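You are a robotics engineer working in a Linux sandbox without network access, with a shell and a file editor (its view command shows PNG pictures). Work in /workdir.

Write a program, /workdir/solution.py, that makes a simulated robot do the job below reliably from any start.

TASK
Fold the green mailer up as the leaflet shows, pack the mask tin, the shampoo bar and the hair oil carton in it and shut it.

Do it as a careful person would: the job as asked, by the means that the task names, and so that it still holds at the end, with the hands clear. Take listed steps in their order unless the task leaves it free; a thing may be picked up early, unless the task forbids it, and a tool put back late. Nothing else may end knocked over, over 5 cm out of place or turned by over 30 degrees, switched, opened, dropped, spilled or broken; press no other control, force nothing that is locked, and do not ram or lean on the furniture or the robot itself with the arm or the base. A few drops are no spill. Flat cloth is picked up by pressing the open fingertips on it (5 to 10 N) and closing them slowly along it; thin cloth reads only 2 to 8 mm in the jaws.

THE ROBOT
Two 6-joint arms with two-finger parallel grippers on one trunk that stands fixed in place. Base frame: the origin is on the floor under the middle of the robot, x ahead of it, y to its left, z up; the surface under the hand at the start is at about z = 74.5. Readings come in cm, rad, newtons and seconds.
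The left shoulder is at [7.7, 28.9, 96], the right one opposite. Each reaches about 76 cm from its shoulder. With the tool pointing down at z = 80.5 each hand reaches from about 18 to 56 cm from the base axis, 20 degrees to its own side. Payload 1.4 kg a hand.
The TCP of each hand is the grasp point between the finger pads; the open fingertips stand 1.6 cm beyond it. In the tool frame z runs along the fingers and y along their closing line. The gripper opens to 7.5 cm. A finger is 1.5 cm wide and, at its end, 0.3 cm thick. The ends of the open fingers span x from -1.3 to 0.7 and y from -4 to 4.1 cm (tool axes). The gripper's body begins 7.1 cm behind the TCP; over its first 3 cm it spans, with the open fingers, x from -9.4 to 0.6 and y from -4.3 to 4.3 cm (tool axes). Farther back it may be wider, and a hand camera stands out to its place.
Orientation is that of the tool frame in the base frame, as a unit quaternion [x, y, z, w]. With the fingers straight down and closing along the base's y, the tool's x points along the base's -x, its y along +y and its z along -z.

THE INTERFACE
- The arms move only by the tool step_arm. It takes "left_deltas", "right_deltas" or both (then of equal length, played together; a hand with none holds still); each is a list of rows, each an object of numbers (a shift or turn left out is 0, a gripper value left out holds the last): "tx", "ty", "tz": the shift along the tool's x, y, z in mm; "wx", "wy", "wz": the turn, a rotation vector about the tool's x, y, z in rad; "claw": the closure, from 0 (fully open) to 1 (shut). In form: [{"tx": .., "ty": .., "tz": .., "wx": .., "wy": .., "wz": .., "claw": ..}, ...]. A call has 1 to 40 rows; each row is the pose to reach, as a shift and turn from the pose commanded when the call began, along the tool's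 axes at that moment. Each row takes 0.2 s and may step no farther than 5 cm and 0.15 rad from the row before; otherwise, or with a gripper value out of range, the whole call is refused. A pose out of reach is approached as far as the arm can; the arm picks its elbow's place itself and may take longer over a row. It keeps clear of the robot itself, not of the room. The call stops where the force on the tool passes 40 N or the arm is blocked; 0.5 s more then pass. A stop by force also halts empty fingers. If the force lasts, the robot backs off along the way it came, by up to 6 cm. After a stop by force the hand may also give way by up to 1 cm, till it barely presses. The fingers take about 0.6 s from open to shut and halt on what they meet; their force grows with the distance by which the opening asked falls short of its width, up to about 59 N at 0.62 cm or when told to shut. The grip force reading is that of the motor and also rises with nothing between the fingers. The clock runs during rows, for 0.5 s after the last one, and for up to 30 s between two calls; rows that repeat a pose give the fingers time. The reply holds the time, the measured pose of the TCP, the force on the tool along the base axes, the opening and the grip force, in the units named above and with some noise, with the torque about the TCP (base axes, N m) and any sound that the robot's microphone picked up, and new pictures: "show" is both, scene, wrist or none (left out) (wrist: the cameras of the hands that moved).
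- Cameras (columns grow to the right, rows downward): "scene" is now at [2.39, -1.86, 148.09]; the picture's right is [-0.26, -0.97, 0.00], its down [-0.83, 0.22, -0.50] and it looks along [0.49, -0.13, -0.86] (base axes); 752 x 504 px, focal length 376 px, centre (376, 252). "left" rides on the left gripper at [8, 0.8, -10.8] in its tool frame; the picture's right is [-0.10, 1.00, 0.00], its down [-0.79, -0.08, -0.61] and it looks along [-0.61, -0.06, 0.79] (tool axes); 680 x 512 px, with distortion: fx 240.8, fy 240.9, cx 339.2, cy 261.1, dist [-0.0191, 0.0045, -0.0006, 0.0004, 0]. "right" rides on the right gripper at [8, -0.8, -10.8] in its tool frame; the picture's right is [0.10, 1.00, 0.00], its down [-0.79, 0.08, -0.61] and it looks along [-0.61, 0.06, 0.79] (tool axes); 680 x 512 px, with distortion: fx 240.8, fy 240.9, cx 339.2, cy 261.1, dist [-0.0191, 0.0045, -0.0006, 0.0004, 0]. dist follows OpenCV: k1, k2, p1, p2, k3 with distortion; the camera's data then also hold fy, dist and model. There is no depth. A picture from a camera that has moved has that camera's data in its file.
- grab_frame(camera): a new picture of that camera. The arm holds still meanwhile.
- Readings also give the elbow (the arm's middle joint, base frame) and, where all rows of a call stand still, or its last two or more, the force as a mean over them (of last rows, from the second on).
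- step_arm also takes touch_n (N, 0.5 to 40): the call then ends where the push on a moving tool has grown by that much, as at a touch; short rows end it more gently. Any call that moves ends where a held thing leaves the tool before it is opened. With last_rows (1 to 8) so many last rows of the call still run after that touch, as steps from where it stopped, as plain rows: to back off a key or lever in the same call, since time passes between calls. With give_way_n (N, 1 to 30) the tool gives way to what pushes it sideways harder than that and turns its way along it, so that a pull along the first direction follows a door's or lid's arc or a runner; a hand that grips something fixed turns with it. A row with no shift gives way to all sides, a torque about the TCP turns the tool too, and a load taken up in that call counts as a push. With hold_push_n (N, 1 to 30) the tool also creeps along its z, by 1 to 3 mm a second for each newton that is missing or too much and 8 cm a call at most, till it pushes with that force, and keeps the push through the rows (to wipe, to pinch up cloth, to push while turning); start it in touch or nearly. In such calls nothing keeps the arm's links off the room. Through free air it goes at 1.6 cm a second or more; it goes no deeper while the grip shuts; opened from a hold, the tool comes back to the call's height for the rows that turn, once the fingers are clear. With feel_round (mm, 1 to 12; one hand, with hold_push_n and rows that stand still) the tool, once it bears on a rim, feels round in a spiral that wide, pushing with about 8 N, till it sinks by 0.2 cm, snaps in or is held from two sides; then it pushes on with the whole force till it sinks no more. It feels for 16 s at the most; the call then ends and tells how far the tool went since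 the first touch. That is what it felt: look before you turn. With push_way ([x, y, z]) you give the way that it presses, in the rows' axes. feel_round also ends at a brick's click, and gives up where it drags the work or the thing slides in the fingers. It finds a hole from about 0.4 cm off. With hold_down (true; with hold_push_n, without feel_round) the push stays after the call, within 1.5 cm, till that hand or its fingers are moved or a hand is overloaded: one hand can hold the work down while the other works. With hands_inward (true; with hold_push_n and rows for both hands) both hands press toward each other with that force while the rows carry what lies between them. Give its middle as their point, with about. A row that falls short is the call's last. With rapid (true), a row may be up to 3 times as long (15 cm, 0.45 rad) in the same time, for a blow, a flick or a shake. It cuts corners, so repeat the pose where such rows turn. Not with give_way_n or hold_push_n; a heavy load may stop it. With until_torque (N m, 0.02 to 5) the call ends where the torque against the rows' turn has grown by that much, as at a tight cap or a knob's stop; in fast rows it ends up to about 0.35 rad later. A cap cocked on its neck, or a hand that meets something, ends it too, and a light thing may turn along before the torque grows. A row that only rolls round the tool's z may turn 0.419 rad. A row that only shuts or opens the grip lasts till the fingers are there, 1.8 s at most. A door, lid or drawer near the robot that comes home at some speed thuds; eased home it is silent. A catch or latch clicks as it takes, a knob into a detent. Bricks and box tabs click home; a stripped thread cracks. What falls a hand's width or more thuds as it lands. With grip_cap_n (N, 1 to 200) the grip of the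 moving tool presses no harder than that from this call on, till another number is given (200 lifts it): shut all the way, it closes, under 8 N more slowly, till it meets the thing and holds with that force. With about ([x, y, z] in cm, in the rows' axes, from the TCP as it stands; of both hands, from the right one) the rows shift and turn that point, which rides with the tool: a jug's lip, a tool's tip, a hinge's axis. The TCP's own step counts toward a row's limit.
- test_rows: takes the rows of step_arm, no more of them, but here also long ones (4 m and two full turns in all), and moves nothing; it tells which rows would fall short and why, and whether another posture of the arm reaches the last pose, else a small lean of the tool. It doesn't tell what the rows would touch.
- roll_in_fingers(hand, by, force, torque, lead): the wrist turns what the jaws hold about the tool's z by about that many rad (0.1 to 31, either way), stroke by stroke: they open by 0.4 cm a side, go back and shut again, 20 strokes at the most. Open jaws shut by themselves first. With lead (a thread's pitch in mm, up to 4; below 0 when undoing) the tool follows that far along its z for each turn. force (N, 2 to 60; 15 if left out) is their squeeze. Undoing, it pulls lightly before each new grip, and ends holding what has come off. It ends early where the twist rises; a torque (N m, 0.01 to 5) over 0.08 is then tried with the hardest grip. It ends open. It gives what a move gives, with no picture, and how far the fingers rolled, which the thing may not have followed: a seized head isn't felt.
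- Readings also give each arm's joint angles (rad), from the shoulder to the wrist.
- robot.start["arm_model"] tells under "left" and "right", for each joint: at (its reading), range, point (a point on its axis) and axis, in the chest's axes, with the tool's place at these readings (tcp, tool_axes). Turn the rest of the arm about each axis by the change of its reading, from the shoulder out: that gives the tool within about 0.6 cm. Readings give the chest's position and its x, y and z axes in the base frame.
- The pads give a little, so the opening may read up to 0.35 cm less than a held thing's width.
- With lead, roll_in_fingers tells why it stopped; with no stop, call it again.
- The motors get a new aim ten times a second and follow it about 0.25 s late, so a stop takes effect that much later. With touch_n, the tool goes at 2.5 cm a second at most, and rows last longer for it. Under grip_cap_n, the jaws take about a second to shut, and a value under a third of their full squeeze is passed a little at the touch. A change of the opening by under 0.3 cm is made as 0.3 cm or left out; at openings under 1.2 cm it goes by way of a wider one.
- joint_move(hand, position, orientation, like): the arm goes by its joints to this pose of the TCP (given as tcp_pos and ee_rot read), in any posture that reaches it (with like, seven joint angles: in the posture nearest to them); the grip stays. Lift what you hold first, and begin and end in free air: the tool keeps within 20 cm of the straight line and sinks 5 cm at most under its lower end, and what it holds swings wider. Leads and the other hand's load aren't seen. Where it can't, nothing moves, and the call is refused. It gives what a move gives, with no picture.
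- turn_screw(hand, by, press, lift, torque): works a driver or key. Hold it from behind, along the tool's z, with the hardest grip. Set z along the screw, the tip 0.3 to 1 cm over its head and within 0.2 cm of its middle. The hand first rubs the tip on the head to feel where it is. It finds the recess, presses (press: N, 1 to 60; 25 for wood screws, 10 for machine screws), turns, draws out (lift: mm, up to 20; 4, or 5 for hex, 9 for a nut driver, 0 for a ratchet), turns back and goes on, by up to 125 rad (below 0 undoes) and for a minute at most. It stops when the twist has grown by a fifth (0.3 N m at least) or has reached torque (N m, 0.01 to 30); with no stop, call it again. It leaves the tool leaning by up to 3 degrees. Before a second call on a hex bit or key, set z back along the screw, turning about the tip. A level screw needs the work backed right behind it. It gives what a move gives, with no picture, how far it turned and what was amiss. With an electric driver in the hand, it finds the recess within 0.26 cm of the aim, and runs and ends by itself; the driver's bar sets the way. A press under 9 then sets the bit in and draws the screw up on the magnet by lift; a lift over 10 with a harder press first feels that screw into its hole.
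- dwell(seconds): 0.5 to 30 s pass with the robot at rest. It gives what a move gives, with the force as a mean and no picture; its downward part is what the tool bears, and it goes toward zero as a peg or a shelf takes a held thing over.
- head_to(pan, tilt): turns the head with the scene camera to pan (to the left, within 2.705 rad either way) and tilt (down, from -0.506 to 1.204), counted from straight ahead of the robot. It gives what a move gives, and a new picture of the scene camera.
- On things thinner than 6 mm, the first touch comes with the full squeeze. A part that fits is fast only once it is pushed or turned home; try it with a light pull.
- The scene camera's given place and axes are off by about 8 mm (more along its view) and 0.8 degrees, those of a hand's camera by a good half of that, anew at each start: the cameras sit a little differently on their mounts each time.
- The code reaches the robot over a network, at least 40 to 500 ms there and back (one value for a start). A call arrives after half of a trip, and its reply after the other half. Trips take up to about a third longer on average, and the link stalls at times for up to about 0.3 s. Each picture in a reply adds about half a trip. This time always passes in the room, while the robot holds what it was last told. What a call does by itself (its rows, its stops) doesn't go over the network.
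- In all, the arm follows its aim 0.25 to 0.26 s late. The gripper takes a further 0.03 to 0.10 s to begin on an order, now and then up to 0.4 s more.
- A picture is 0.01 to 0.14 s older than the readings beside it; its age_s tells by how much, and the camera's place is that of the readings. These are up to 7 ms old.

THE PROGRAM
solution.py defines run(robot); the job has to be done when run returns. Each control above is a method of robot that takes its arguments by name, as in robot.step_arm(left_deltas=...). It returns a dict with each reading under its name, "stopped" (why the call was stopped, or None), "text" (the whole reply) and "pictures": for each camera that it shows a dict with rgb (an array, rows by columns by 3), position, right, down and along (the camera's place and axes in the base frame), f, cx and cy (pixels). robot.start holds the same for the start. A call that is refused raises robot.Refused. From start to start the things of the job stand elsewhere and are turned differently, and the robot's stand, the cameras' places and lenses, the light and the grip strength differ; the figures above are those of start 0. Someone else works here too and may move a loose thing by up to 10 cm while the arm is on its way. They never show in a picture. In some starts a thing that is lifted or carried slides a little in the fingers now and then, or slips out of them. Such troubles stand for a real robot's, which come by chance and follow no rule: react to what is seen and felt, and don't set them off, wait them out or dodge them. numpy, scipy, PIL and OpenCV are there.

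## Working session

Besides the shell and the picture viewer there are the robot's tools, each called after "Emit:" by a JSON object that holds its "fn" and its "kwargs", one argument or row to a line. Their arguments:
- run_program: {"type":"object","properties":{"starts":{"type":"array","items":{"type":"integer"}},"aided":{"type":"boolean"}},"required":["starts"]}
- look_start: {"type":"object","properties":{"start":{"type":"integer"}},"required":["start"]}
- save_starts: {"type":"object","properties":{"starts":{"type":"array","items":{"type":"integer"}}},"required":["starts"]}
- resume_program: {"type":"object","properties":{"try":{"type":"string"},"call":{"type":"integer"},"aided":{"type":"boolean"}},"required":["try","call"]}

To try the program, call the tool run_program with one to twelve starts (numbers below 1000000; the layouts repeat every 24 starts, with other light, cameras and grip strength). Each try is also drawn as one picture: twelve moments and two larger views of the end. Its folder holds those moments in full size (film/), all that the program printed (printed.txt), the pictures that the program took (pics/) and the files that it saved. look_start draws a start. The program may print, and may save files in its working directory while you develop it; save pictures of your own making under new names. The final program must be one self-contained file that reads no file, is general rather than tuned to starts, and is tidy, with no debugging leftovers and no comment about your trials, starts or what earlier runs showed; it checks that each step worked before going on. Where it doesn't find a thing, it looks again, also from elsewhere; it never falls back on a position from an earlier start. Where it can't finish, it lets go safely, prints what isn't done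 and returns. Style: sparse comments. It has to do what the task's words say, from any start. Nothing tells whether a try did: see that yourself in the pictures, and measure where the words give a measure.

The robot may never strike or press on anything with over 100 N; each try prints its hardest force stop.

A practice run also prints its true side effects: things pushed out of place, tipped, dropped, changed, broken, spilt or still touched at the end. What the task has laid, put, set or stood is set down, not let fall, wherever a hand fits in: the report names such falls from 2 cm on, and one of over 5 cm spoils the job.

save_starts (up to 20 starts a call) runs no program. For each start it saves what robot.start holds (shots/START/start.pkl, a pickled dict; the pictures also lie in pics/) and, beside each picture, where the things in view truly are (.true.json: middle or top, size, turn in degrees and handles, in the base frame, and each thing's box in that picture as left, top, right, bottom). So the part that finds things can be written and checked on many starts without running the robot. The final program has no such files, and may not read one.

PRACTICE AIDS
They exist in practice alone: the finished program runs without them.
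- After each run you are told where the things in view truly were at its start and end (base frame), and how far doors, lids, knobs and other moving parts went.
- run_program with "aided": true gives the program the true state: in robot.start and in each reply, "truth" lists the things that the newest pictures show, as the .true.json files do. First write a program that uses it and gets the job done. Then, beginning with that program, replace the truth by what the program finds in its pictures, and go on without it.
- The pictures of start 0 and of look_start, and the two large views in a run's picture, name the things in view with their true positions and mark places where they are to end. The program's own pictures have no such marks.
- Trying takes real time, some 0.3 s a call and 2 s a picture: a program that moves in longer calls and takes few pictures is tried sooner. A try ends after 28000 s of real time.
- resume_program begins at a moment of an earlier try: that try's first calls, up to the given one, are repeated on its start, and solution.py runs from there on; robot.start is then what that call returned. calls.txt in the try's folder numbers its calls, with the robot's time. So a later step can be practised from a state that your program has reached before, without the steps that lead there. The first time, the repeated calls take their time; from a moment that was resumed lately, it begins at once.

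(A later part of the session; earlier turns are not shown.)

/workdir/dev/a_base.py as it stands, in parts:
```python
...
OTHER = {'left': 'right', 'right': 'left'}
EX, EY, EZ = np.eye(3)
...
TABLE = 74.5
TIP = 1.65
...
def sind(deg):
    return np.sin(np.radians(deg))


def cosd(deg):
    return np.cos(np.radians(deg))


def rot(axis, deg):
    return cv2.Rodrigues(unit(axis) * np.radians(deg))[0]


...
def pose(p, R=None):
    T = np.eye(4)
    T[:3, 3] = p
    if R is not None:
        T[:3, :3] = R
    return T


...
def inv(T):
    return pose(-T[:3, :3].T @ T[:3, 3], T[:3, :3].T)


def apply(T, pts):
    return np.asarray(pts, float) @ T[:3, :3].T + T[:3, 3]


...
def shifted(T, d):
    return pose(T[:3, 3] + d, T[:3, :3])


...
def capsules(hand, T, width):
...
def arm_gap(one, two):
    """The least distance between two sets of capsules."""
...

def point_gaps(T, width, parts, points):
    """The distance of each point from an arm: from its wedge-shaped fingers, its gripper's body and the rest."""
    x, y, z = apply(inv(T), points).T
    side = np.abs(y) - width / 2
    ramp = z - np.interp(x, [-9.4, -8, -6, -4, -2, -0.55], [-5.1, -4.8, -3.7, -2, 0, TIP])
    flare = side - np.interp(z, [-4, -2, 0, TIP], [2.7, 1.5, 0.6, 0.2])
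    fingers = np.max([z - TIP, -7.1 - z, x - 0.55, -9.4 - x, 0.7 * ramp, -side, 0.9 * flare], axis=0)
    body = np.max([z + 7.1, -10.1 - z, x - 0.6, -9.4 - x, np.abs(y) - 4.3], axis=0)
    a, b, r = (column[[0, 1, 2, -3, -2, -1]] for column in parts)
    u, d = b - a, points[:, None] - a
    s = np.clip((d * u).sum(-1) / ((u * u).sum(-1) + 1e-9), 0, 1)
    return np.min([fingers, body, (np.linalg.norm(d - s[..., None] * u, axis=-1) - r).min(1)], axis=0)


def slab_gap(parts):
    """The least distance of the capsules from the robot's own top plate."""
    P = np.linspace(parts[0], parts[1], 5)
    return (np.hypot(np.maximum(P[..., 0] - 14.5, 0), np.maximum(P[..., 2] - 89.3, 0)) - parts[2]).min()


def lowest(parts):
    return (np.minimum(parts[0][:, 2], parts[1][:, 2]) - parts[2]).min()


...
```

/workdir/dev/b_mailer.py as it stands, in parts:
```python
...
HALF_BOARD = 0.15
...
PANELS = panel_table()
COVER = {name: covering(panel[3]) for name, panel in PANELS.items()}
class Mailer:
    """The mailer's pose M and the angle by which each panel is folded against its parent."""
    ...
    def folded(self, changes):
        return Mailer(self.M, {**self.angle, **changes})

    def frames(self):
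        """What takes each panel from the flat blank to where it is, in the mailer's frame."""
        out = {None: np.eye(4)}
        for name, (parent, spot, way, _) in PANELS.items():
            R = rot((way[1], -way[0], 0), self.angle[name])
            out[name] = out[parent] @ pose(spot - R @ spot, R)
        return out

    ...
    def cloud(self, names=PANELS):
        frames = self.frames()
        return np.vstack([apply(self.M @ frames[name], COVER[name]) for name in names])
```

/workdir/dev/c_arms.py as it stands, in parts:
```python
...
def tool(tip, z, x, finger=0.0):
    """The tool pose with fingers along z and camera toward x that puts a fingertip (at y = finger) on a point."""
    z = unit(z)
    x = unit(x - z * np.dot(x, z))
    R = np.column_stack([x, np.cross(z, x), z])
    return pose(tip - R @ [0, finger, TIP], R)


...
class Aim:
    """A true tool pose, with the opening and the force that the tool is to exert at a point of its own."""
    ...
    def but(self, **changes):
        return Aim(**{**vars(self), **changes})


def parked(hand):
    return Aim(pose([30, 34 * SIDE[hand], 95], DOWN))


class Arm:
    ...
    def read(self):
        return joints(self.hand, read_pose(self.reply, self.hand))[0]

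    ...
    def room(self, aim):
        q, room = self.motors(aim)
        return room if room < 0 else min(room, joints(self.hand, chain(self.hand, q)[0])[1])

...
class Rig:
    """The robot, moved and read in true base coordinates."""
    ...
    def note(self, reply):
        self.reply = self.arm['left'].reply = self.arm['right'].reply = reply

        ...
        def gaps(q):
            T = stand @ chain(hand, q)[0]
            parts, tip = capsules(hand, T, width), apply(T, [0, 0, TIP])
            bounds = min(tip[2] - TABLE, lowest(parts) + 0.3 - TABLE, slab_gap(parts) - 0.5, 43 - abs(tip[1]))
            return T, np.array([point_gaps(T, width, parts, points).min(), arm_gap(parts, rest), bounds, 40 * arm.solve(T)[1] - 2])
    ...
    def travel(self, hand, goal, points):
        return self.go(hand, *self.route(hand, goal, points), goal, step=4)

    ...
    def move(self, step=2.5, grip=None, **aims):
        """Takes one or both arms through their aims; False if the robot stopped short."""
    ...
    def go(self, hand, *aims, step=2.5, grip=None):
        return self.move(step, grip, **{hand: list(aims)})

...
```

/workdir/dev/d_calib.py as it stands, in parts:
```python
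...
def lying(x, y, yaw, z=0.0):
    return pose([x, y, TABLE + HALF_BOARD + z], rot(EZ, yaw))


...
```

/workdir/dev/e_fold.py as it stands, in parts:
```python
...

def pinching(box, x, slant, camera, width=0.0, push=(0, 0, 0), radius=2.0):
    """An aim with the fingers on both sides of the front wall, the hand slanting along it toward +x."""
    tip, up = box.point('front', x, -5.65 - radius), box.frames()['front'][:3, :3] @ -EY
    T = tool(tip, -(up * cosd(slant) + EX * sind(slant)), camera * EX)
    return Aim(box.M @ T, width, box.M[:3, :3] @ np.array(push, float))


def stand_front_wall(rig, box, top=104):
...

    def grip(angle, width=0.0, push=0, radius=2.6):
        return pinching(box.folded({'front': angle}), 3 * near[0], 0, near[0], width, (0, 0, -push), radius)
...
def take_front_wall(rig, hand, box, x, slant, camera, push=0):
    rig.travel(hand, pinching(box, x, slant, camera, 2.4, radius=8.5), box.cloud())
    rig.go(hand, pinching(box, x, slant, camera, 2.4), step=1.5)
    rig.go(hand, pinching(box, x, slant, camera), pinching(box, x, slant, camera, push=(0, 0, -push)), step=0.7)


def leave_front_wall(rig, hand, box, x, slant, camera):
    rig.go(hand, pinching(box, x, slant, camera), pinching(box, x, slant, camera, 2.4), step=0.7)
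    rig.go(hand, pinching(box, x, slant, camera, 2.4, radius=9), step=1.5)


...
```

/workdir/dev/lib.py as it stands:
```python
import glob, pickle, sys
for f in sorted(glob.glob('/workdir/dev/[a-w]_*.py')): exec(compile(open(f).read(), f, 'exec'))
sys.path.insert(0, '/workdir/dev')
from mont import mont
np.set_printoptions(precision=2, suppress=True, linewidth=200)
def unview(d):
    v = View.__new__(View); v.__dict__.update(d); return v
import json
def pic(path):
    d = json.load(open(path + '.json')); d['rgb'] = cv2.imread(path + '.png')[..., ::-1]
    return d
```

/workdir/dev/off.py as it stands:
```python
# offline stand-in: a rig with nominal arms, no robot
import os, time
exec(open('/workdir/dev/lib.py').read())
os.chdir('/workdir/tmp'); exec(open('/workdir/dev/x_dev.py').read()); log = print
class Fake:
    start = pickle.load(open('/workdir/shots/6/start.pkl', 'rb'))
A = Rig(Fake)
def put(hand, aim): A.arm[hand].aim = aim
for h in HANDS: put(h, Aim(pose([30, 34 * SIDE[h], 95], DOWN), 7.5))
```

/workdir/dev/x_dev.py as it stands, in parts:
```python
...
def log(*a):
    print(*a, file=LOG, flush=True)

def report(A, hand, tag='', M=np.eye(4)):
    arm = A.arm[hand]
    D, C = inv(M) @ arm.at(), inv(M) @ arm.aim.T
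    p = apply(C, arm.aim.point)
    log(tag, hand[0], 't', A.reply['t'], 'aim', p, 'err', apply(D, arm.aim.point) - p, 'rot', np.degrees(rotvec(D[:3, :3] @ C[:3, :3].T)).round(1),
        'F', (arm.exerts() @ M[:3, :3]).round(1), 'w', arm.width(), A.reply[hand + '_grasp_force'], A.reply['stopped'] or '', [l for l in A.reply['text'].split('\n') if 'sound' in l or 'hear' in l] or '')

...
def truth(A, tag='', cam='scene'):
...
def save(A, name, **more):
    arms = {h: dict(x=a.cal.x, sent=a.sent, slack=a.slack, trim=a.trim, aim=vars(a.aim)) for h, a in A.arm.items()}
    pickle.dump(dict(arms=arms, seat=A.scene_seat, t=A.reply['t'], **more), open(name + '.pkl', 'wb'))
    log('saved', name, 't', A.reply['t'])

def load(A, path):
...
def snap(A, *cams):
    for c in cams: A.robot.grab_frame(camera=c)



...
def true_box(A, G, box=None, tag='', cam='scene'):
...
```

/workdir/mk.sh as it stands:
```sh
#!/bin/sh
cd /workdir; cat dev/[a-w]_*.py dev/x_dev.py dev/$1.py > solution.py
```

Emit:
{"fn": "resume_program", "kwargs": {
  "try": "032_start6",
  "call": 90,
  "aided": true
}}

```text
start 6: the program ran to its end; ended at 270 s after 27 calls; force stops 0; side effects: none; picture: runs/033_start6/film.png
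truly, at the start (base frame, cm): green mailer middle [44.0, -8.5, 74.6], turned -1.0 degrees; mask tin middle [52.8, -29.9, 75.7], turned -41.0 degrees; green mailer inside top [44.0, -8.1, 74.8], turned -1.0 degrees; shampoo bar middle [34.7, 27.6, 75.5], turned -108.0 degrees; hair oil carton middle [59.1, 24.8, 75.6], turned -104.0 degrees; green mailer left lid wing middle [33.1, 9.1, 74.6], turned to 0.0 degrees (shut 90.0, open 0.0); green mailer left back ear middle [32.0, 0.3, 74.6], turned to 0.0 degrees (shut 90.0, open 0.0); green mailer tuck flap middle [44.2, 17.2, 74.6], turned to -0.0 degrees (shut 90.0, open 0.0); green mailer lid middle [44.1, 9.0, 74.6], turned to -0.0 degrees (shut 90.0, open 0.0); green mailer left front ear middle [31.9, -17.0, 74.6], turned to -0.0 degrees (shut 90.0, open 0.0); green mailer left outer wall middle [31.0, -8.4, 74.6], turned to -0.0 degrees (shut 90.0, open 0.0); green mailer left wall top middle [27.5, -8.3, 74.6], turned to 0.0 degrees (shut 90.0, open 0.0); green mailer left inner wall middle [24.0, -8.3, 74.6], turned to 0.0 degrees (shut 90.0, open 0.0); green mailer back wall middle [44.0, 0.3, 74.6], turned to -0.0 degrees (shut 90.0, open 0.0); green mailer front wall middle [43.9, -17.3, 74.6], turned to 0.0 degrees (shut 90.0, open 0.0); green mailer right lid wing middle [55.1, 8.9, 74.6], turned to 0.0 degrees (shut 90.0, open 0.0)
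truly, at the end (base frame, cm): green mailer middle [44.0, -1.3, 74.6], turned -93.0 degrees; mask tin middle [52.8, -29.9, 75.7], turned -41.0 degrees; green mailer inside top [44.4, -1.3, 74.8], turned -93.0 degrees; shampoo bar middle [34.7, 27.6, 75.5], turned -108.0 degrees; hair oil carton middle [59.1, 24.8, 75.6], turned -104.0 degrees; green mailer right inner wall middle [42.9, -21.2, 74.7], turned to -0.0 degrees (shut 90.0, open 0.0); green mailer left inner wall middle [45.1, 18.6, 74.7], turned to -0.0 degrees (shut 90.0, open 0.0); green mailer left front ear middle [37.4, 11.1, 77.2], turned to -0.0 degrees (shut 90.0, open 0.0); green mailer right front ear middle [36.1, -12.9, 77.2], turned to 0.0 degrees (shut 90.0, open 0.0); green mailer left wall top middle [44.9, 15.2, 74.7], turned to -0.0 degrees (shut 90.0, open 0.0); green mailer right wall top middle [43.1, -17.7, 74.7], turned to -0.0 degrees (shut 90.0, open 0.0); green mailer left outer wall middle [44.7, 11.7, 74.7], turned to 0.4 degrees (shut 90.0, open 0.0); green mailer right outer wall middle [43.3, -14.3, 74.7], turned to 0.1 degrees (shut 90.0, open 0.0); green mailer right lid wing middle [52.9, -12.8, 85.8], turned to 0.0 degrees (shut 90.0, open 0.0); green mailer left lid wing middle [54.1, 9.2, 85.8], turned to -0.0 degrees (shut 90.0, open 0.0); green mailer right back ear middle [50.0, -13.6, 77.5], turned to -1.3 degrees (shut 90.0, open 0.0)
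truly, parts that move: green mailer left lid wing turns from 90 (shut) to 0 (open) degrees: 0 at the start, 0 to 0 on the way, -0 at the end; green mailer left back ear turns from 90 (shut) to 0 (open) degrees: 0 at the start, -2.1 to 0 on the way, -1.3 at the end; green mailer tuck flap turns from 90 (shut) to 0 (open) degrees: -0 at the start, -0 to 1.1 on the way, 0.7 at the end; green mailer lid turns from 90 (shut) to 0 (open) degrees: -0 at the start, -0 to 10.8 on the way, 0.5 at the end; green mailer left front ear turns from 90 (shut) to 0 (open) degrees: -0 at the start, -0 to -0 on the way, -0 at the end; green mailer left outer wall turns from 90 (shut) to 0 (open) degrees: -0 at the start, -0 to 0.8 on the way, 0.4 at the end; green mailer left wall top turns from 90 (shut) to 0 (open) degrees: 0 at the start, 0 to 0 on the way, -0 at the end; green mailer left inner wall turns from 90 (shut) to 0 (open) degrees: 0 at the start, 0 to 0 on the way, -0 at the end
```

```bash
cd /workdir && ./lg; tail -1 $(ls -d runs/*/|tail -1)calls.txt
```

```text
     (44.0, -8.5, 74.6, -1.0, 0) BW=77 FW=30 LBE=-1 TF=1 lid=1
pinched r t 208.4 aim [-3.   -7.1   2.16] err [-0.24  0.2  -0.08] rot [0.7 0.6 0.2] F [ 0.  -0.4 -4.2] w 0.23 52.7  
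    pinched (44.1, -8.4, 74.6, -1.0, 0) BW=74 FW=55 LBE=-1 lid=1
rolled r t 219.8 aim [-3.   -5.02  2.52] err [-0.19  0.06 -0.02] rot [ 0.9  0.9 -0.2] F [ 0.1 -0.3 -6.8] w 0.23 52.5  
    rolled BW=74 FW=103 LBE=-1 lid=1
    stood (44.1, -8.5, 74.6, -2.0, 0) BW=73 FW=59 LBE=-1 lid=1
shift (10, np.float64(0.1658967925851913), 'right', (np.int64(-3), 0, -1))
    shifted (43.9, -3.4, 74.6, -69.0, 0) FW=58 LBE=-1
shift (13, np.float64(0.7934009897757965), 'right', (np.int64(-3), 0, 1))
    shifted (44.0, -1.3, 74.6, -93.0, 0) RBE=-1
saved Y t 269.7
117 269.9 s grab_frame
```

```bash
cd /workdir; ls runs/033_start6/pics | tail -2; cp $(ls runs/033_start6/pics/*scene.png | tail -1) tmp/m.png
```

```text
149_scene.json
149_scene.png
```

View /workdir/tmp/m.png

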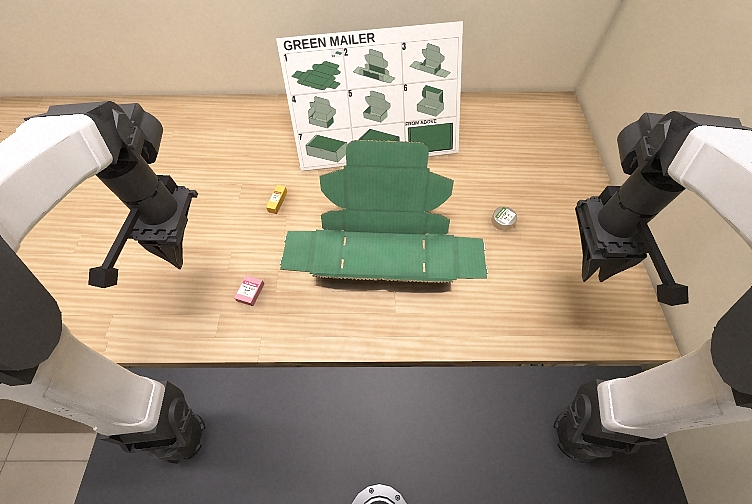

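```bash
cd /workdir && python3 - <<'EOF'
s=open('dev/a_base.py').read()
s=s.replace('''def point_gaps(T, width, parts, points):
    """The distance of each point from an arm: from its wedge-shaped fingers, its gripper's body and the rest."""
''','''def gripper_gaps(T, width, points):
    """The distance of each point from a gripper's wedge-shaped fingers and its body."""
''')
s=s.replace('''    body = np.max([z + 7.1, -10.1 - z, x - 0.6, -9.4 - x, np.abs(y) - 4.3], axis=0)
''','''    return np.minimum(fingers, np.max([z + 7.1, -10.1 - z, x - 0.6, -9.4 - x, np.abs(y) - 4.3], axis=0))


def point_gaps(T, width, parts, points):
''')
s=s.replace("return np.min([fingers, body, (np.linalg.norm(d - s[..., None] * u, axis=-1) - r).min(1)], axis=0)","return np.minimum(gripper_gaps(T, width, points), (np.linalg.norm(d - s[..., None] * u, axis=-1) - r).min(1))")
open('dev/a_base.py','w').write(s)
EOF
cat >> dev/e_fold.py <<'EOF'


def slanted(s, azimuth, tilt, roll):
    """A hand's orientation at the mailer's end s: leaning out (azimuth 0) or to the front (90),
    with the camera below it (roll 0) or round to the side."""
    away = np.array([s * cosd(azimuth), -sind(azimuth), 0])
    z = -(away * sind(tilt) + EZ * cosd(tilt))
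    return tool(np.zeros(3), z, rot(z, s * roll) @ (away * cosd(tilt) - EZ * sind(tilt)))[:3, :3]


def touching(box, name, spot, R, force=0.0, off=0.0):
    """An aim that brings the shut fingers, oriented R, as near to a spot on a panel's outer face as they can come."""
    frame = box.frames()[name]
    normal, cover = frame[:3, 2], apply(frame, COVER[name])
    T = pose(apply(frame, (*spot, -0.45)) - TIP * R[:, 2], R)
    while gripper_gaps(T, 0, cover).min() < HALF_BOARD:
        T = shifted(T, -0.05 * normal)
    return Aim(box.M @ shifted(T, -off * normal), 0, box.M[:3, :3] @ normal * force)
EOF
cat > tmp/t1.py <<'EOF'
exec(open('/workdir/dev/off.py').read())
box = Mailer(lying(44, 0, -90), dict(back=73, front=86))
put('right', pinching(box, 5, 25, 1)); print(gaps(A,'right',A.arm['right'].aim,box,['front']))
def score(name, spot, R, box, angles, hand='left'):
    out=[]
    for a in angles:
        b = box.folded({name: a}); aim = touching(b, name, spot, R)
        parts = capsules(hand, aim.T, 0); o = A.arm[OTHER[hand]].aim
        tip = apply(inv(b.M @ b.frames()[name]) @ aim.T, [0,0,TIP])
        out.append([A.arm[hand].room(aim)*10, slab_gap(parts), lowest(parts)-TABLE, arm_gap(parts, capsules(OTHER[hand], o.T, 0)), point_gaps(aim.T,0,parts,b.cloud([n for n in PANELS if n!=name])).min(), tip[2]])
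    return np.min(out,0)
for name, spot, b in ((('back ear',-1), (-13.8, 9.3), box), (('front ear',-1), (-13.8,-9.3), box.folded({('back ear',-1):80}))):
    res=[(az,t,r,score(name,spot,slanted(-1,az,t,r),b,(0,35,70,105,140))) for az in (-20,0,20,45,70) for t in (25,35,45,55) for r in (-90,-45,0,45,90)]
    res=[e for e in res if e[3][0]>1.5 and e[3][1]>2.5 and e[3][3]>2.5 and e[3][4]>1]
    res.sort(key=lambda e:-e[3][5])
    print(name)
    for e in res[:8]: print(e)
EOF
python3 tmp/t1.py
```

```text
room 1.10 slab 18.3 low 1.9 arm 29.0 | base=1.4 front ear+=1.8 outer+=4.7
('back ear', -1)
(45, 55, 90, array([ 7.38, 15.5 ,  2.51,  5.77,  1.58, -2.35]))
(20, 55, -45, array([ 4.25, 17.54,  2.2 ,  5.47,  1.08, -3.4 ]))
('front ear', -1)
(0, 55, 0, array([ 5.82, 18.2 ,  2.12,  6.33,  1.55, -0.8 ]))
(0, 45, 0, array([ 7.63, 18.2 ,  3.35,  4.59,  1.6 , -0.8 ]))
(0, 35, 0, array([ 8.21, 18.2 ,  3.4 ,  2.92,  1.84, -0.95]))
(45, 35, 45, array([ 6.14,  8.04,  3.38,  6.06,  1.69, -1.1 ]))
(-20, 45, 0, array([ 2.71, 18.38,  3.32,  4.79,  1.41, -1.25]))
(-20, 35, 0, array([ 3.92, 17.63,  3.37,  3.01,  1.54, -1.25]))
(45, 45, 45, array([ 4.61,  7.51,  3.34,  7.34,  1.3 , -1.35]))
(20, 45, 45, array([ 6.99, 10.75,  3.32,  7.77,  1.26, -1.35]))
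```

```bash
cd /workdir && cat > tmp/t1.py <<'EOF'
exec(open('/workdir/dev/off.py').read())
box = Mailer(lying(44, 0, -90), dict(back=73, front=86))
put('right', pinching(box, 5, 25, 1))
name=('back ear',-1)
for az0, az1, t in ((0,0,50),(-10,20,50),(-10,30,50)):
  print(az0,az1,t)
  for a in (0,35,70,105,140):
    b = box.folded({name: a}); aim = touching(b, name, (-13.8,9.3), slanted(-1, az0+(az1-az0)*a/140, t, 0))
    print(a, apply(inv(b.M) @ aim.T, [0,0,TIP]), apply(inv(b.M @ b.frames()[name]) @ aim.T, [0,0,TIP])[2].round(1), gaps(A,'left',aim,b,[name]))
EOF
python3 tmp/t1.py
```

```text
0 0 50
0 [-13.8    7.82   3.15] -1.1 room 0.66 slab 22.9 low 2.9 arm 16.0 | wing-=-0.5 outer-=2.1 lid=2.6
35 [-13.6    5.14   3.97] -1.0 room 0.67 slab 23.9 low 3.7 arm 14.5 | wing-=1.4 outer-=2.6 lid=3.3
70 [-11.44   3.02   4.62] -0.5 room 0.68 slab 23.9 low 4.4 arm 11.8 | wing-=2.1 back=2.9 outer-=3.1
105 [-8.82  2.63  4.74] -0.5 room 0.69 slab 23.7 low 4.5 arm 9.2 | wing-=1.8 back=2.9 lid=3.0
140 [-6.5   3.74  4.4 ] -0.4 room 0.71 slab 23.4 low 4.1 arm 7.7 | wing-=0.5 lid=1.6 back=2.1
-10 20 50
0 [-13.8    7.82   3.15] -1.1 room 0.39 slab 21.6 low 2.9 arm 16.2 | wing-=-0.7 outer-=2.1 lid=2.3
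35 [-13.6    5.14   3.97] -1.0 room 0.61 slab 23.7 low 3.7 arm 14.6 | wing-=1.3 outer-=2.6 lid=3.4
70 [-11.44   3.02   4.62] -0.5 room 0.70 slab 23.7 low 4.4 arm 11.6 | wing-=2.3 back=2.9 outer-=3.1
105 [-8.82  2.63  4.74] -0.5 room 0.79 slab 22.4 low 4.5 arm 8.9 | wing-=2.7 back=2.8 base=3.1
140 [-6.5   3.74  4.4 ] -0.4 room 0.89 slab 21.6 low 4.1 arm 7.2 | back=2.1 wing-=2.3 lid=2.4
-10 30 50
0 [-13.8    7.82   3.15] -1.1 room 0.39 slab 21.6 low 2.9 arm 16.2 | wing-=-0.7 outer-=2.1 lid=2.3
35 [-13.6    5.14   3.97] -1.0 room 0.67 slab 23.9 low 3.7 arm 14.5 | wing-=1.4 outer-=2.6 lid=3.3
70 [-11.49   3.03   4.62] -0.6 room 0.73 slab 23.0 low 4.4 arm 11.5 | wing-=2.6 back=2.8 outer-=3.0
105 [-8.82  2.63  4.74] -0.5 room 0.87 slab 21.4 low 4.5 arm 8.7 | back=2.9 front ear-=3.0 base=3.1
140 [-6.5   3.74  4.4 ] -0.4 room 1.00 slab 20.1 low 4.1 arm 6.6 | back=2.1 tuck=2.5 lid=2.5
```

```bash
cd /workdir && cat > tmp/t1.py <<'EOF'
exec(open('/workdir/dev/off.py').read())
box = Mailer(lying(44, 0, -90), dict(back=73, front=86))
put('right', pinching(box, 5, 25, 1))
name=('back ear',-1)
for keys in ([(0,52,70),(5,52,25),(20,48,0)],):
  for a in (-10,0,20,35,50,70,105,140,155):
    o=[np.interp(a,[0,60,120],c) for c in zip(*keys)]
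    b = box.folded({name: a}); aim = touching(b, name, (-13.9,9), slanted(-1, *o))
    print(a, apply(inv(b.M) @ aim.T, [0,0,TIP]), apply(inv(b.M @ b.frames()[name]) @ aim.T, [0,0,TIP])[2].round(1), gaps(A,'left',aim,b,[name]))
box=box.folded({name:80}); name=('front ear',-1)
for keys in ([(20,45,0),(0,45,0),(-5,45,0)],):
  for a in (-10,0,35,70,105,140,155):
    o=[np.interp(a,[0,60,120],c) for c in zip(*keys)]
    b = box.folded({name: a}); aim = touching(b, name, (-13.9,-9), slanted(-1, *o))
    print(a, apply(inv(b.M) @ aim.T, [0,0,TIP]), apply(inv(b.M @ b.frames()[name]) @ aim.T, [0,0,TIP])[2].round(1), gaps(A,'left',aim,b,[name]))
EOF
python3 tmp/t1.py
```

```text
-10 [-13.56   8.82   2.53] -1.6 room 0.26 slab 20.2 low 2.3 arm 20.2 | wing-=2.4 outer-=2.7 back=2.9
0 [-13.9    7.82   2.84] -1.3 room 0.35 slab 20.8 low 2.6 arm 19.7 | outer-=2.0 wing-=2.5 top-=2.8
20 [-13.89   5.86   3.44] -0.8 room 0.63 slab 22.3 low 3.2 arm 18.3 | wing-=0.7 outer-=1.9 top-=2.6
35 [-13.36   4.57   3.83] -0.4 room 0.64 slab 23.2 low 3.6 arm 17.1 | wing-=0.0 outer-=2.3 lid=2.8
50 [-12.67   3.68   4.1 ] -0.5 room 0.65 slab 23.7 low 3.8 arm 15.7 | wing-=-0.0 outer-=2.5 lid=2.9
70 [-11.43   2.82   4.37] -0.5 room 0.69 slab 23.5 low 4.0 arm 13.2 | wing-=1.1 lid=2.5 outer-=2.7
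105 [-8.8   2.45  4.48] -0.5 room 0.84 slab 22.0 low 4.2 arm 9.1 | wing-=2.5 lid=2.7 outer-=2.7
140 [-6.42  3.6   4.13] -0.5 room 0.92 slab 21.7 low 3.9 arm 6.8 | back=2.1 lid=2.3 wing-=2.4
155 [-5.7   4.46  3.87] -0.4 room 0.93 slab 21.9 low 3.6 arm 6.4 | back=1.6 lid=1.7 wing-=1.7
-10 [-13.69  -7.48   3.23] -0.8 room 0.58 slab 14.4 low 3.0 arm 10.9 | outer-=2.0 top-=2.8 inner-=3.2
0 [-13.9   -6.68   3.29] -0.8 room 0.62 slab 15.2 low 3.1 arm 11.1 | outer-=2.1 top-=2.7 inner-=3.1
35 [-13.56  -4.02   3.47] -0.8 room 0.81 slab 20.0 low 3.2 arm 11.0 | outer-=2.3 top-=3.3 front=3.4
70 [-11.57  -1.96   3.62] -0.6 room 0.77 slab 22.5 low 3.4 arm 9.4 | back ear-=2.3 outer-=2.4 front=3.2
105 [-8.84 -1.51  3.65] -0.5 room 0.77 slab 22.8 low 3.4 arm 7.0 | back ear-=1.8 outer-=2.6 base=2.6
140 [-6.45 -2.68  3.57] -0.5 room 0.78 slab 22.2 low 3.3 arm 4.5 | front=1.8 back ear-=2.0 base=2.5
155 [-5.74 -3.53  3.51] -0.6 room 0.79 slab 21.5 low 3.3 arm 3.8 | front=0.8 base=2.2 back ear-=2.4
```

```bash
cd /workdir && cat > tmp/t1.py <<'EOF'
exec(open('/workdir/dev/off.py').read())
box = Mailer(lying(44, 0, -90), dict(back=75, front=86))
name=('back ear',-1)
for a in (0,20,35,50,70,90):
  res=[]
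  b = box.folded({name: a}); cloud=b.cloud([('wing',-1),'lid','back',('outer',-1),('inner',-1)])
  for o in product((-20,0,20),(48,54,60),(-30,0,30,60,90)):
    aim = touching(b, name, (-13.9,8.6), slanted(-1, *o)); parts=capsules('left',aim.T,0)
    off=apply(inv(b.M @ b.frames()[name]) @ aim.T, [0,0,TIP])[2]
    g=min(point_gaps(aim.T,0,parts,cloud).min(), lowest(parts)-TABLE, A.arm['left'].room(aim)*8)
    if off>-1.8: res.append((round(float(g),1),o,round(float(off),1)))
  print(a, sorted(res,reverse=True)[:7])
EOF
python3 tmp/t1.py
```

```text
0 [(2.2, (20, 54, 60), -1.5), (2.1, (20, 60, 60), -1.6), (1.9, (0, 54, 60), -1.1), (1.8, (0, 60, 60), -0.9), (1.8, (0, 54, 90), -1.1), (1.7, (20, 60, 90), -1.4), (1.7, (20, 54, 90), -1.5)]
20 [(2.1, (0, 54, 90), -0.7), (2.0, (20, 60, 90), -1.0), (2.0, (0, 60, 90), -0.7), (2.0, (0, 48, 90), -0.8), (1.9, (20, 54, 90), -0.9), (1.9, (20, 48, 90), -1.1), (1.9, (0, 60, 60), -0.6)]
35 [(2.3, (0, 60, 90), -0.5), (2.3, (0, 54, 90), -0.6), (2.2, (20, 60, 90), -0.7), (2.2, (20, 48, 90), -0.7), (2.2, (0, 48, 90), -0.6), (2.1, (20, 54, 90), -0.7), (1.8, (20, 60, 60), -0.7)]
50 [(2.4, (20, 60, 90), -0.5), (2.4, (20, 54, 90), -0.5), (2.4, (0, 60, 90), -0.4), (2.3, (20, 54, 0), -0.9), (2.3, (20, 48, 90), -0.5), (2.3, (20, 48, 0), -0.9), (2.2, (20, 48, -30), -1.3)]
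70 [(2.6, (20, 60, 90), -0.5), (2.6, (20, 54, 90), -0.5), (2.5, (20, 54, 0), -0.6), (2.4, (20, 60, -30), -0.7), (2.4, (20, 54, -30), -0.8), (2.4, (20, 48, 0), -0.8), (2.3, (20, 48, 90), -0.5)]
90 [(2.6, (20, 54, 0), -0.5), (2.6, (20, 48, 0), -0.6), (2.5, (20, 60, 90), -0.5), (2.5, (20, 48, -30), -0.5), (2.3, (0, 54, -30), -0.5), (2.2, (20, 54, -30), -0.5), (2.2, (0, 48, -30), -0.5)]
```

```bash
cd /workdir && cat >> dev/e_fold.py <<'EOF'


def end_hand(s):
    """With the front wall toward the robot: the hand at the mailer's end s."""
    return 'right' if s > 0 else 'left'


def hold_front_wall(rig, box, s, angle=86, push=10):
    """The hand at end s takes the front wall and holds it upright."""
    grip = 5 * s, 25 * s, s
    take_front_wall(rig, end_hand(s), box, *grip, push=3)
    stages = [box.folded({'front': a}) for a in np.linspace(box.angle['front'], angle, 4)]
    rig.go(end_hand(s), *[pinching(stage, *grip, push=(0, 0, -push)) for stage in stages], step=1)
    return stages[-1]


def release_front_wall(rig, box, s, angle):
    grip = 5 * s, 25 * s, s
    stages = [box.folded({'front': a}) for a in np.linspace(box.angle['front'], angle, 4)]
    rig.go(end_hand(s), *[pinching(stage, *grip, push=(0, 0, -3)) for stage in stages], step=1)
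    leave_front_wall(rig, end_hand(s), stages[-1], *grip)
    return stages[-1]


def fold_ear(rig, box, name, top=150):
    (kind, s), hand = name, end_hand(name[1])

    def finger(a, force=0, off=0):
        R = slanted(s, np.interp(a, [0, 120], [0, 45]), 55, 90) if kind == 'back ear' else slanted(s, np.interp(a, [0, 60], [20, 0]), 47, 0)
        return touching(box.folded({name: a}), name, (13.9 * s, 8.8 if kind == 'back ear' else -8.8), R, force, off)
    start = finger(box.angle[name], off=1)
    rig.travel(hand, start, box.cloud())
    rig.go(hand, *[finger(a, 1.5 + a / 100) for a in np.linspace(box.angle[name], top, 11)], step=1)
    rig.note(rig.robot.dwell(seconds=5))
    report(rig, hand, 'ear', box.M); truth(rig, 'over', hand)
    rig.go(hand, *[finger(a) for a in np.linspace(top, 68, 6)], finger(68, off=1.5), step=1.5)
    return box.folded({name: 84})
EOF
cat > dev/e1.py <<'EOF'


def run(robot):
    A = Rig(robot)
    d = load(A, '033_start6/Y'); G = d['G']
    box = Mailer(d['M'], d['angle'])
    for s in (-1, 1):
        box = hold_front_wall(A, box, -s)
        report(A, end_hand(-s), 'hold', box.M)
        for kind in ('back ear', 'front ear'):
            box = fold_ear(A, box, (kind, s))
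            truth(A, kind, end_hand(s))
        A.travel(end_hand(s), parked(end_hand(s)), box.cloud())
        box = release_front_wall(A, box, -s, 64)
        A.travel(end_hand(-s), parked(end_hand(-s)), box.cloud())
        box = true_box(A, G, box, 'ears')
    save(A, 'ears', G=G, M=box.M, angle=box.angle)
EOF
./mk.sh e1
```

```text
(no output)
```

Emit:
{"fn": "resume_program", "kwargs": {
  "try": "033_start6",
  "call": 117,
  "aided": true
}}

```text
start 6: the program ran to its end; ended at 437 s after 44 calls; force stops 0; side effects: none; picture: runs/034_start6/film.png
truly, at the start (base frame, cm): green mailer middle [44.0, -8.5, 74.6], turned -1.0 degrees; mask tin middle [52.8, -29.9, 75.7], turned -41.0 degrees; green mailer inside top [44.0, -8.1, 74.8], turned -1.0 degrees; shampoo bar middle [34.7, 27.6, 75.5], turned -108.0 degrees; hair oil carton middle [59.1, 24.8, 75.6], turned -104.0 degrees; green mailer left lid wing middle [33.1, 9.1, 74.6], turned to 0.0 degrees (shut 90.0, open 0.0); green mailer left back ear middle [32.0, 0.3, 74.6], turned to 0.0 degrees (shut 90.0, open 0.0); green mailer tuck flap middle [44.2, 17.2, 74.6], turned to -0.0 degrees (shut 90.0, open 0.0); green mailer lid middle [44.1, 9.0, 74.6], turned to -0.0 degrees (shut 90.0, open 0.0); green mailer left front ear middle [31.9, -17.0, 74.6], turned to -0.0 degrees (shut 90.0, open 0.0); green mailer left outer wall middle [31.0, -8.4, 74.6], turned to -0.0 degrees (shut 90.0, open 0.0); green mailer left wall top middle [27.5, -8.3, 74.6], turned to 0.0 degrees (shut 90.0, open 0.0); green mailer left inner wall middle [24.0, -8.3, 74.6], turned to 0.0 degrees (shut 90.0, open 0.0); green mailer back wall middle [44.0, 0.3, 74.6], turned to -0.0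 degrees (shut 90.0, open 0.0); green mailer front wall middle [43.9, -17.3, 74.6], turned to 0.0 degrees (shut 90.0, open 0.0); green mailer right lid wing middle [55.1, 8.9, 74.6], turned to 0.0 degrees (shut 90.0, open 0.0)
truly, at the end (base frame, cm): green mailer middle [43.8, -1.2, 74.6], turned -93.0 degrees; mask tin middle [52.8, -29.9, 75.7], turned -41.0 degrees; green mailer inside top [44.2, -1.2, 74.8], turned -93.0 degrees; shampoo bar middle [34.7, 27.6, 75.5], turned -108.0 degrees; hair oil carton middle [59.1, 24.8, 75.6], turned -104.0 degrees; green mailer right inner wall middle [42.8, -21.1, 74.7], turned to -0.0 degrees (shut 90.0, open 0.0); green mailer left inner wall middle [44.8, 18.7, 74.7], turned to -0.0 degrees (shut 90.0, open 0.0); green mailer left wall top middle [44.6, 15.3, 74.7], turned to -0.0 degrees (shut 90.0, open 0.0); green mailer right wall top middle [43.0, -17.6, 74.7], turned to -0.1 degrees (shut 90.0, open 0.0); green mailer left front ear middle [39.2, 8.2, 78.5], turned to 98.0 degrees (shut 90.0, open 0.0); green mailer right front ear middle [38.3, -10.0, 78.5], turned to 98.8 degrees (shut 90.0, open 0.0); green mailer left outer wall middle [44.5, 11.8, 74.7], turned to 0.2 degrees (shut 90.0, open 0.0); green mailer right outer wall middle [43.1, -14.2, 74.7], turned to 0.1 degrees (shut 90.0, open 0.0); green mailer left back ear middle [49.3, 8.3, 78.5], turned to 83.3 degrees (shut 90.0, open 0.0); green mailer right back ear middle [48.3, -11.1, 78.5], turned to 85.5 degrees (shut 90.0, open 0.0); green mailer right lid wing middle [54.9, -12.8, 84.9], turned to -0.0 degrees (shut 90.0, open 0.0)
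truly, parts that move: green mailer left lid wing turns from 90 (shut) to 0 (open) degrees: 0 at the start, 0 to 0 on the way, -0 at the end; green mailer left back ear turns from 90 (shut) to 0 (open) degrees: 0 at the start, -1.3 to 142.4 on the way, 83.3 at the end; green mailer tuck flap turns from 90 (shut) to 0 (open) degrees: -0 at the start, -0 to 0.7 on the way, 0.7 at the end; green mailer lid turns from 90 (shut) to 0 (open) degrees: -0 at the start, -0 to 0.9 on the way, 0.1 at the end; green mailer left front ear turns from 90 (shut) to 0 (open) degrees: -0 at the start, -0 to 166.6 on the way, 98 at the end; green mailer left outer wall turns from 90 (shut) to 0 (open) degrees: -0 at the start, -0 to 0.5 on the way, 0.2 at the end; green mailer left wall top turns from 90 (shut) to 0 (open) degrees: 0 at the start, 0 to 0 on the way, -0 at the end; green mailer left inner wall turns from 90 (shut) to 0 (open) degrees: 0 at the start, 0 to 0 on the way, -0 at the end
```

```bash
cd /workdir && ./lg; tail -1 $(ls -d runs/*/|tail -1)calls.txt
```

```text
hold r t 287.3 aim [ 5.   -5.79  2.  ] err [ 0.18  0.21 -0.03] rot [ 0.5  0.2 -0. ] F [ 0.5 -0.8 -8.8] w 0.23 52.7  
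ear l t 308.5 aim [-5.91  4.07  3.76] err [-0.11  1.03  0.75] rot [1.9 0.  0.9] F [ 1.2  1.2 -0.3] w 0.0 40.2  
    over (44.1, -1.2, 74.6, -93.0, 0) BW=60 FW=86 LBE=142
    back ear BW=60 FW=86 LBE=83
ear l t 332.1 aim [-5.94 -3.24  3.33] err [ 0.32 -1.22 -0.21] rot [-2.6 -0.6 -0.4] F [ 0.3 -1.3  0.1] w 0.0 41.0  
    over BW=60 FW=85 LBE=83 LFE=167 RBE=-1
    front ear BW=60 FW=86 LBE=83 LFE=98 RBE=-1
    ears (44.0, -1.2, 74.6, -93.0, 0) LBE=83 LFE=98 RBE=-1
hold l t 370.7 aim [-5.   -5.79  2.  ] err [ 0.12 -0.14 -0.21] rot [ 0.2 -0.3 -0.5] F [-1.  -0.1 -7.6] w 0.23 53.0  
ear r t 391.1 aim [5.91 4.07 3.76] err [-0.05  1.    0.69] rot [ 2.1  0.3 -0.8] F [-0.3  0.6 -0.3] w 0.0 40.1  
    over (43.9, -1.2, 74.6, -93.0, 0) BW=59 FW=86 LBE=83 LFE=98 RBE=146
    back ear FW=86 LBE=83 LFE=98 RBE=86
ear r t 412.7 aim [ 5.94 -3.24  3.33] err [-0.36 -1.47 -0.43] rot [-3.1  0.5  0.9] F [-0.  -1.   0.7] w 0.0 40.0  
    over BW=59 FW=86 LBE=83 LFE=98 RBE=86 RFE=168
    front ear BW=59 FW=86 LBE=83 LFE=98 RBE=86 RFE=99
    ears (43.8, -1.2, 74.6, -93.0, 0) LBE=83 LFE=98 RBE=86 RFE=99
saved ears t 436.4
161 436.6 s grab_frame
```

```bash
cd /workdir
python3 - <<'EOF'
s=open('dev/e_fold.py').read()
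a=s.index('def touching'); b=s.index('def end_hand')
s=s[:a]+'''def touching(box, name, spot, R, force=0.0, off=0.0, width=0.0, finger=0):
    """An aim that brings a fingertip of the hand, oriented R, as near to a spot on a panel's outer face as it can come."""
    frame, point = box.frames()[name], (0, finger * (width / 2 + 0.1), TIP)
    normal, cover = frame[:3, 2], apply(frame, COVER[name])
    T = pose(apply(frame, (*spot, -0.4)) - R @ point, R)
    while gripper_gaps(T, width, cover).min() < HALF_BOARD:
        T = shifted(T, -0.05 * normal)
    return Aim(box.M @ shifted(T, -off * normal), width, box.M[:3, :3] @ normal * force, point)


'''+s[b:]
s=s.replace("grip = 5 * s, 25 * s, s","grip = 5 * s, 38 * s, s").replace("radius=2.0):","radius=2.6):")
s+='''

def side_hand(s, out, forward):
    """A hand's orientation at the end s, closing across the side wall and leaning outward and to the front."""
    return rot(EX, forward) @ rot(EY, s * out) @ np.column_stack([-EY, -EX, -EZ])


def side_stage(box, s, outer, upper):
    return box.folded({('outer', s): outer, ('top', s): upper, ('inner', s): upper})


def side_finger(box, s, outer, upper, force=0.0, off=0.0, y=-0.5):
    """The leading finger on the inner wall at a stage of rolling the side over."""
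    turned = outer + 2 * upper
    R = side_hand(s, np.interp(turned, [30, 110, 180], [58, 32, 0]), np.interp(turned, [20, 100], [0, 40]))
    width = np.interp(turned, [110, 170], [0, 7.3])
    stage = side_stage(box, s, outer, upper)
    if turned > 180:
        width = np.clip(9.82 + 0.15 - s * stage.point(('inner', s), 21.7 * s, y, -0.4)[0] + np.interp(turned, [180, 220], [1.5, -0.1]), 0, 7.3)
    return touching(stage, ('inner', s), (21.7 * s, y), R, force, off, width, s)
'''
open('dev/e_fold.py','w').write(s)
EOF
cat > tmp/t1.py <<'EOF'
exec(open('/workdir/dev/off.py').read())
box = Mailer(lying(44, 0, -90), {'back':88, 'front':88, **{(k,s):90 for k in ('front ear','back ear') for s in (1,-1)}})
put('right', pinching(box, 5, 38, 1)); print(gaps(A,'right',A.arm['right'].aim,box,['front']))
s=-1
for o,u in [(6,3),(15,8),(30,12),(50,12),(70,12),(90,12),(90,25),(90,35),(90,45),(90,55),(90,65),(90,75),(90,85),(90,90)]:
    aim=side_finger(box,s,o,u); b=side_stage(box,s,o,u)
    print(o,u, apply(inv(b.M) @ aim.T, aim.point), round(aim.width,1), apply(inv(b.M @ b.frames()['inner',s]) @ aim.T, aim.point)[2].round(1), gaps(A,'left',aim,b,[('inner',s),('top',s)]))
EOF
python3 tmp/t1.py
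```

```text
room 0.98 slab 18.7 low 2.4 arm 31.5 | front ear+=0.9 base=1.7 tuck=3.4
6 3 [-21.8   -0.5    0.61] 0.0 -1.2 room 0.54 slab 18.8 low 0.2 arm 26.6 | outer-=4.8 front ear-=8.6 back ear-=8.6
15 8 [-21.12  -0.5    3.77] 0.0 -0.7 room 0.53 slab 18.3 low 3.4 arm 24.7 | outer-=5.3 wing-=7.5 front=8.2
30 12 [-19.07  -0.5    7.27] 0.0 -0.5 room 0.64 slab 17.0 low 6.9 arm 21.7 | outer-=4.7 wing-=5.5 front=6.9
50 12 [-15.93  -0.5   10.02] 0.0 -0.4 room 0.79 slab 15.9 low 9.7 arm 18.1 | outer-=4.1 wing-=4.8 front ear-=5.5
70 12 [-12.13  -0.5   11.51] 0.0 -0.4 room 0.80 slab 14.8 low 11.2 arm 14.2 | outer-=3.5 wing-=4.2 tuck=4.5
90 12 [-8.06 -0.5  11.61] 0.5 -0.4 room 0.80 slab 14.1 low 11.1 arm 10.2 | tuck=2.7 outer-=2.7 wing-=3.5
90 25 [-6.05 -0.5  10.38] 3.6 -0.4 room 0.86 slab 13.6 low 9.3 arm 7.5 | outer-=1.9 tuck=2.3 front ear-=3.1
90 35 [-4.98 -0.5   8.92] 6.1 -0.4 room 0.91 slab 13.2 low 8.0 arm 5.1 | outer-=1.3 front ear-=2.3 tuck=2.5
90 45 [-4.45 -0.5   7.2 ] 7.3 -0.4 room 0.98 slab 12.7 low 7.0 arm 3.5 | outer-=2.0 front ear-=2.4 lid=2.4
90 55 [-4.53 -0.5   5.41] 6.1 -0.4 room 0.97 slab 12.7 low 5.2 arm 3.8 | outer-=0.9 front ear-=1.3 back ear-=1.3
90 65 [-5.2  -0.5   3.77] 4.7 -0.4 room 0.96 slab 12.7 low 3.6 arm 4.8 | outer-=0.1 front ear-=0.5 back ear-=0.6
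90 75 [-6.37 -0.5   2.46] 3.5 -0.4 room 0.93 slab 12.7 low 2.3 arm 5.5 | outer-=0.1 front ear-=0.5 back ear-=0.6
90 85 [-7.89 -0.5   1.63] 2.0 -0.4 room 0.90 slab 12.7 low 1.4 arm 6.4 | outer-=0.1 front ear-=0.5 back ear-=0.5
90 90 [-8.73 -0.5   1.43] 1.1 -0.4 room 0.89 slab 12.7 low 1.2 arm 6.8 | outer-=0.1 front=0.4 front ear-=0.5
```

```bash
cd /workdir && cat >> dev/e_fold.py <<'EOF'


def right_back_wall(rig, box, s, top=97):
    """Pushes the lid forward from behind until the back wall stands upright."""
    def finger(a, force=0.0, off=0.0):
        return touching(box.folded({'back': a}), ('wing', s), (10.8 * s, 17), slanted(s, 0, 50, 90), force, off)
    rig.travel(end_hand(s), finger(box.angle['back'], off=1.5), box.cloud())
    rig.go(end_hand(s), *[finger(a, 1) for a in np.linspace(box.angle['back'], top, 5)], step=1)
    report(rig, end_hand(s), 'back', box.M); truth(rig, 'up', end_hand(s))
    rig.go(end_hand(s), *[finger(a) for a in np.linspace(top, 68, 4)], step=1)
    return box.folded({'back': 77})


def roll_side(rig, box, s):
    hand, holder = end_hand(s), end_hand(-s)
    hold, edge = rig.arm[holder].aim, np.array([-9.82 * s, 0, -HALF_BOARD])
    tipped = box.M @ pose(edge, rot(EY, -4 * s)) @ pose(-edge) @ inv(box.M)

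    def wedge(x, z):
        return Aim(box.M @ pose(np.array([x * s, -0.5, z]) - TIP * side_hand(s, 58, 0)[:, 2], side_hand(s, 58, 0)), 0)
    rig.travel(hand, wedge(25, 1.5), box.cloud())
    rig.move(1, **{hand: wedge(24.5, 0.5), holder: hold.but(T=tipped @ hold.T, push=(0, 0, 0))})
    truth(rig, 'rolled', hand)
    rig.go(hand, wedge(21.8, 0.6), side_finger(box, s, 11, 6), step=1)
    rig.go(holder, hold.but(push=(0, 0, -14)), step=0.5)
    rig.go(hand, *[side_finger(box, s, a, 12, 1.6) for a in np.linspace(20, 90, 8)], step=1)
    report(rig, hand, 'outer', box.M); truth(rig, 'outer', hand)
    for stages in ((20, 28, 36, 45), (52, 60, 66), (72, 78, 84, 90)):
        rig.go(hand, *[side_finger(box, s, 90, b, np.interp(b, [20, 55, 75], [3, 3.5, 0])) for b in stages], step=0.7)
        report(rig, hand, 'upper', box.M); truth(rig, 'upper', hand); snap(rig, 'scene')
EOF
cat > dev/e1.py <<'EOF'


def run(robot):
    A = Rig(robot)
    d = load(A, '034_start6/ears'); G = d['G']
    box = Mailer(d['M'], d['angle']).folded({'back': 60})
    box = hold_front_wall(A, box, 1, 89)
    box = right_back_wall(A, box, -1)
    truth(A, 'released', 'left')
    save(A, 'held', G=G, M=box.M, angle=box.angle)
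    roll_side(A, box, -1)
    A.go('left', A.arm['left'].aim.but(width=0))
    report(A, 'left', 'shut', box.M); truth(A, 'shut', 'left'); log(A.reply['text'][-300:])
    save(A, 'shut', G=G, M=box.M, angle=box.angle)
EOF
./mk.sh e1
```

```text
(no output)
```

Emit:
{"fn": "resume_program", "kwargs": {
  "try": "034_start6",
  "call": 161,
  "aided": true
}}

```text
start 6: the program crashed; ended at 453 s after 4 calls; force stops 0; side effects: mailer front is still touched; picture: runs/035_start6/film.png
truly, at the start (base frame, cm): green mailer middle [44.0, -8.5, 74.6], turned -1.0 degrees; mask tin middle [52.8, -29.9, 75.7], turned -41.0 degrees; green mailer inside top [44.0, -8.1, 74.8], turned -1.0 degrees; shampoo bar middle [34.7, 27.6, 75.5], turned -108.0 degrees; hair oil carton middle [59.1, 24.8, 75.6], turned -104.0 degrees; green mailer left lid wing middle [33.1, 9.1, 74.6], turned to 0.0 degrees (shut 90.0, open 0.0); green mailer left back ear middle [32.0, 0.3, 74.6], turned to 0.0 degrees (shut 90.0, open 0.0); green mailer tuck flap middle [44.2, 17.2, 74.6], turned to -0.0 degrees (shut 90.0, open 0.0); green mailer lid middle [44.1, 9.0, 74.6], turned to -0.0 degrees (shut 90.0, open 0.0); green mailer left front ear middle [31.9, -17.0, 74.6], turned to -0.0 degrees (shut 90.0, open 0.0); green mailer left outer wall middle [31.0, -8.4, 74.6], turned to -0.0 degrees (shut 90.0, open 0.0); green mailer left wall top middle [27.5, -8.3, 74.6], turned to 0.0 degrees (shut 90.0, open 0.0); green mailer left inner wall middle [24.0, -8.3, 74.6], turned to 0.0 degrees (shut 90.0, open 0.0); green mailer back wall middle [44.0, 0.3, 74.6], turned to -0.0 degrees (shut 90.0, open 0.0); green mailer front wall middle [43.9, -17.3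, 74.6], turned to 0.0 degrees (shut 90.0, open 0.0); green mailer right lid wing middle [55.1, 8.9, 74.6], turned to 0.0 degrees (shut 90.0, open 0.0)
truly, at the end (base frame, cm): green mailer middle [43.8, -1.1, 74.6], turned -93.0 degrees; mask tin middle [52.8, -29.9, 75.7], turned -41.0 degrees; green mailer inside top [44.2, -1.2, 74.8], turned -93.0 degrees; shampoo bar middle [34.7, 27.6, 75.5], turned -108.0 degrees; hair oil carton middle [59.1, 24.8, 75.6], turned -104.0 degrees; green mailer right front ear middle [40.1, -10.1, 77.7], turned to 98.8 degrees (shut 90.0, open 0.0); green mailer front wall middle [38.1, -0.8, 77.8], turned to 88.6 degrees (shut 90.0, open 0.0); green mailer right outer wall middle [43.1, -14.1, 74.7], turned to 0.1 degrees (shut 90.0, open 0.0); green mailer right back ear middle [48.3, -11.1, 78.5], turned to 85.5 degrees (shut 90.0, open 0.0); green mailer right wall top middle [43.0, -17.6, 74.7], turned to -0.1 degrees (shut 90.0, open 0.0); green mailer back wall middle [51.0, -1.5, 77.4], turned to 60.7 degrees (shut 90.0, open 0.0); green mailer right inner wall middle [42.8, -21.0, 74.7], turned to -0.0 degrees (shut 90.0, open 0.0); green mailer left front ear middle [41.0, 8.2, 77.7], turned to 98.0 degrees (shut 90.0, open 0.0); green mailer right lid wing middle [54.7, -12.7, 85.0], turned to -0.0 degrees (shut 90.0, open 0.0); green mailer left back ear middle [49.2, 8.4, 78.5], turned to 83.3 degrees (shut 90.0, open 0.0); green mailer lid middle [55.2, -1.7, 84.9], turned to -0.0 degrees (shut 90.0, open 0.0)
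truly, parts that move: green mailer left lid wing turns from 90 (shut) to 0 (open) degrees: 0 at the start, 0 to 0 on the way, -0 at the end; green mailer left back ear turns from 90 (shut) to 0 (open) degrees: 0 at the start, -1.2 to 142.4 on the way, 83.3 at the end; green mailer tuck flap turns from 90 (shut) to 0 (open) degrees: -0 at the start, -0 to -0 on the way, -0 at the end; green mailer lid turns from 90 (shut) to 0 (open) degrees: -0 at the start, -0 to 0.5 on the way, -0 at the end; green mailer left front ear turns from 90 (shut) to 0 (open) degrees: -0 at the start, -0 to 166.6 on the way, 98 at the end; green mailer left outer wall turns from 90 (shut) to 0 (open) degrees: -0 at the start, -0 to 0.4 on the way, 0.2 at the end; green mailer left wall top turns from 90 (shut) to 0 (open) degrees: 0 at the start, 0 to 0 on the way, -0 at the end; green mailer left inner wall turns from 90 (shut) to 0 (open) degrees: 0 at the start, 0 to 0 on the way, -0 at the end
Traceback (most recent call last):
  File "solution.py", line 1086, in run
    box = right_back_wall(A, box, -1)
  File "solution.py", line 974, in right_back_wall
    rig.travel(end_hand(s), finger(box.angle['back'], off=1.5), box.cloud())
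    ~~~~~~~~~~^^^^^^^^^^^^^^^^^^^^^^^^^^^^^^^^^^^^^^^^^^^^^^^^^^^^^^^^^^^^^^
  File "solution.py", line 591, in travel
    return self.go(hand, *self.route(hand, goal, points), goal, step=4)
                          ~~~~~~~~~~^^^^^^^^^^^^^^^^^^^^
  File "solution.py", line 551, in route
    raise Trouble(f'a place is out of the {hand} arm\'s reach')
<run_path>.Trouble: a place is out of the left arm's reach
```

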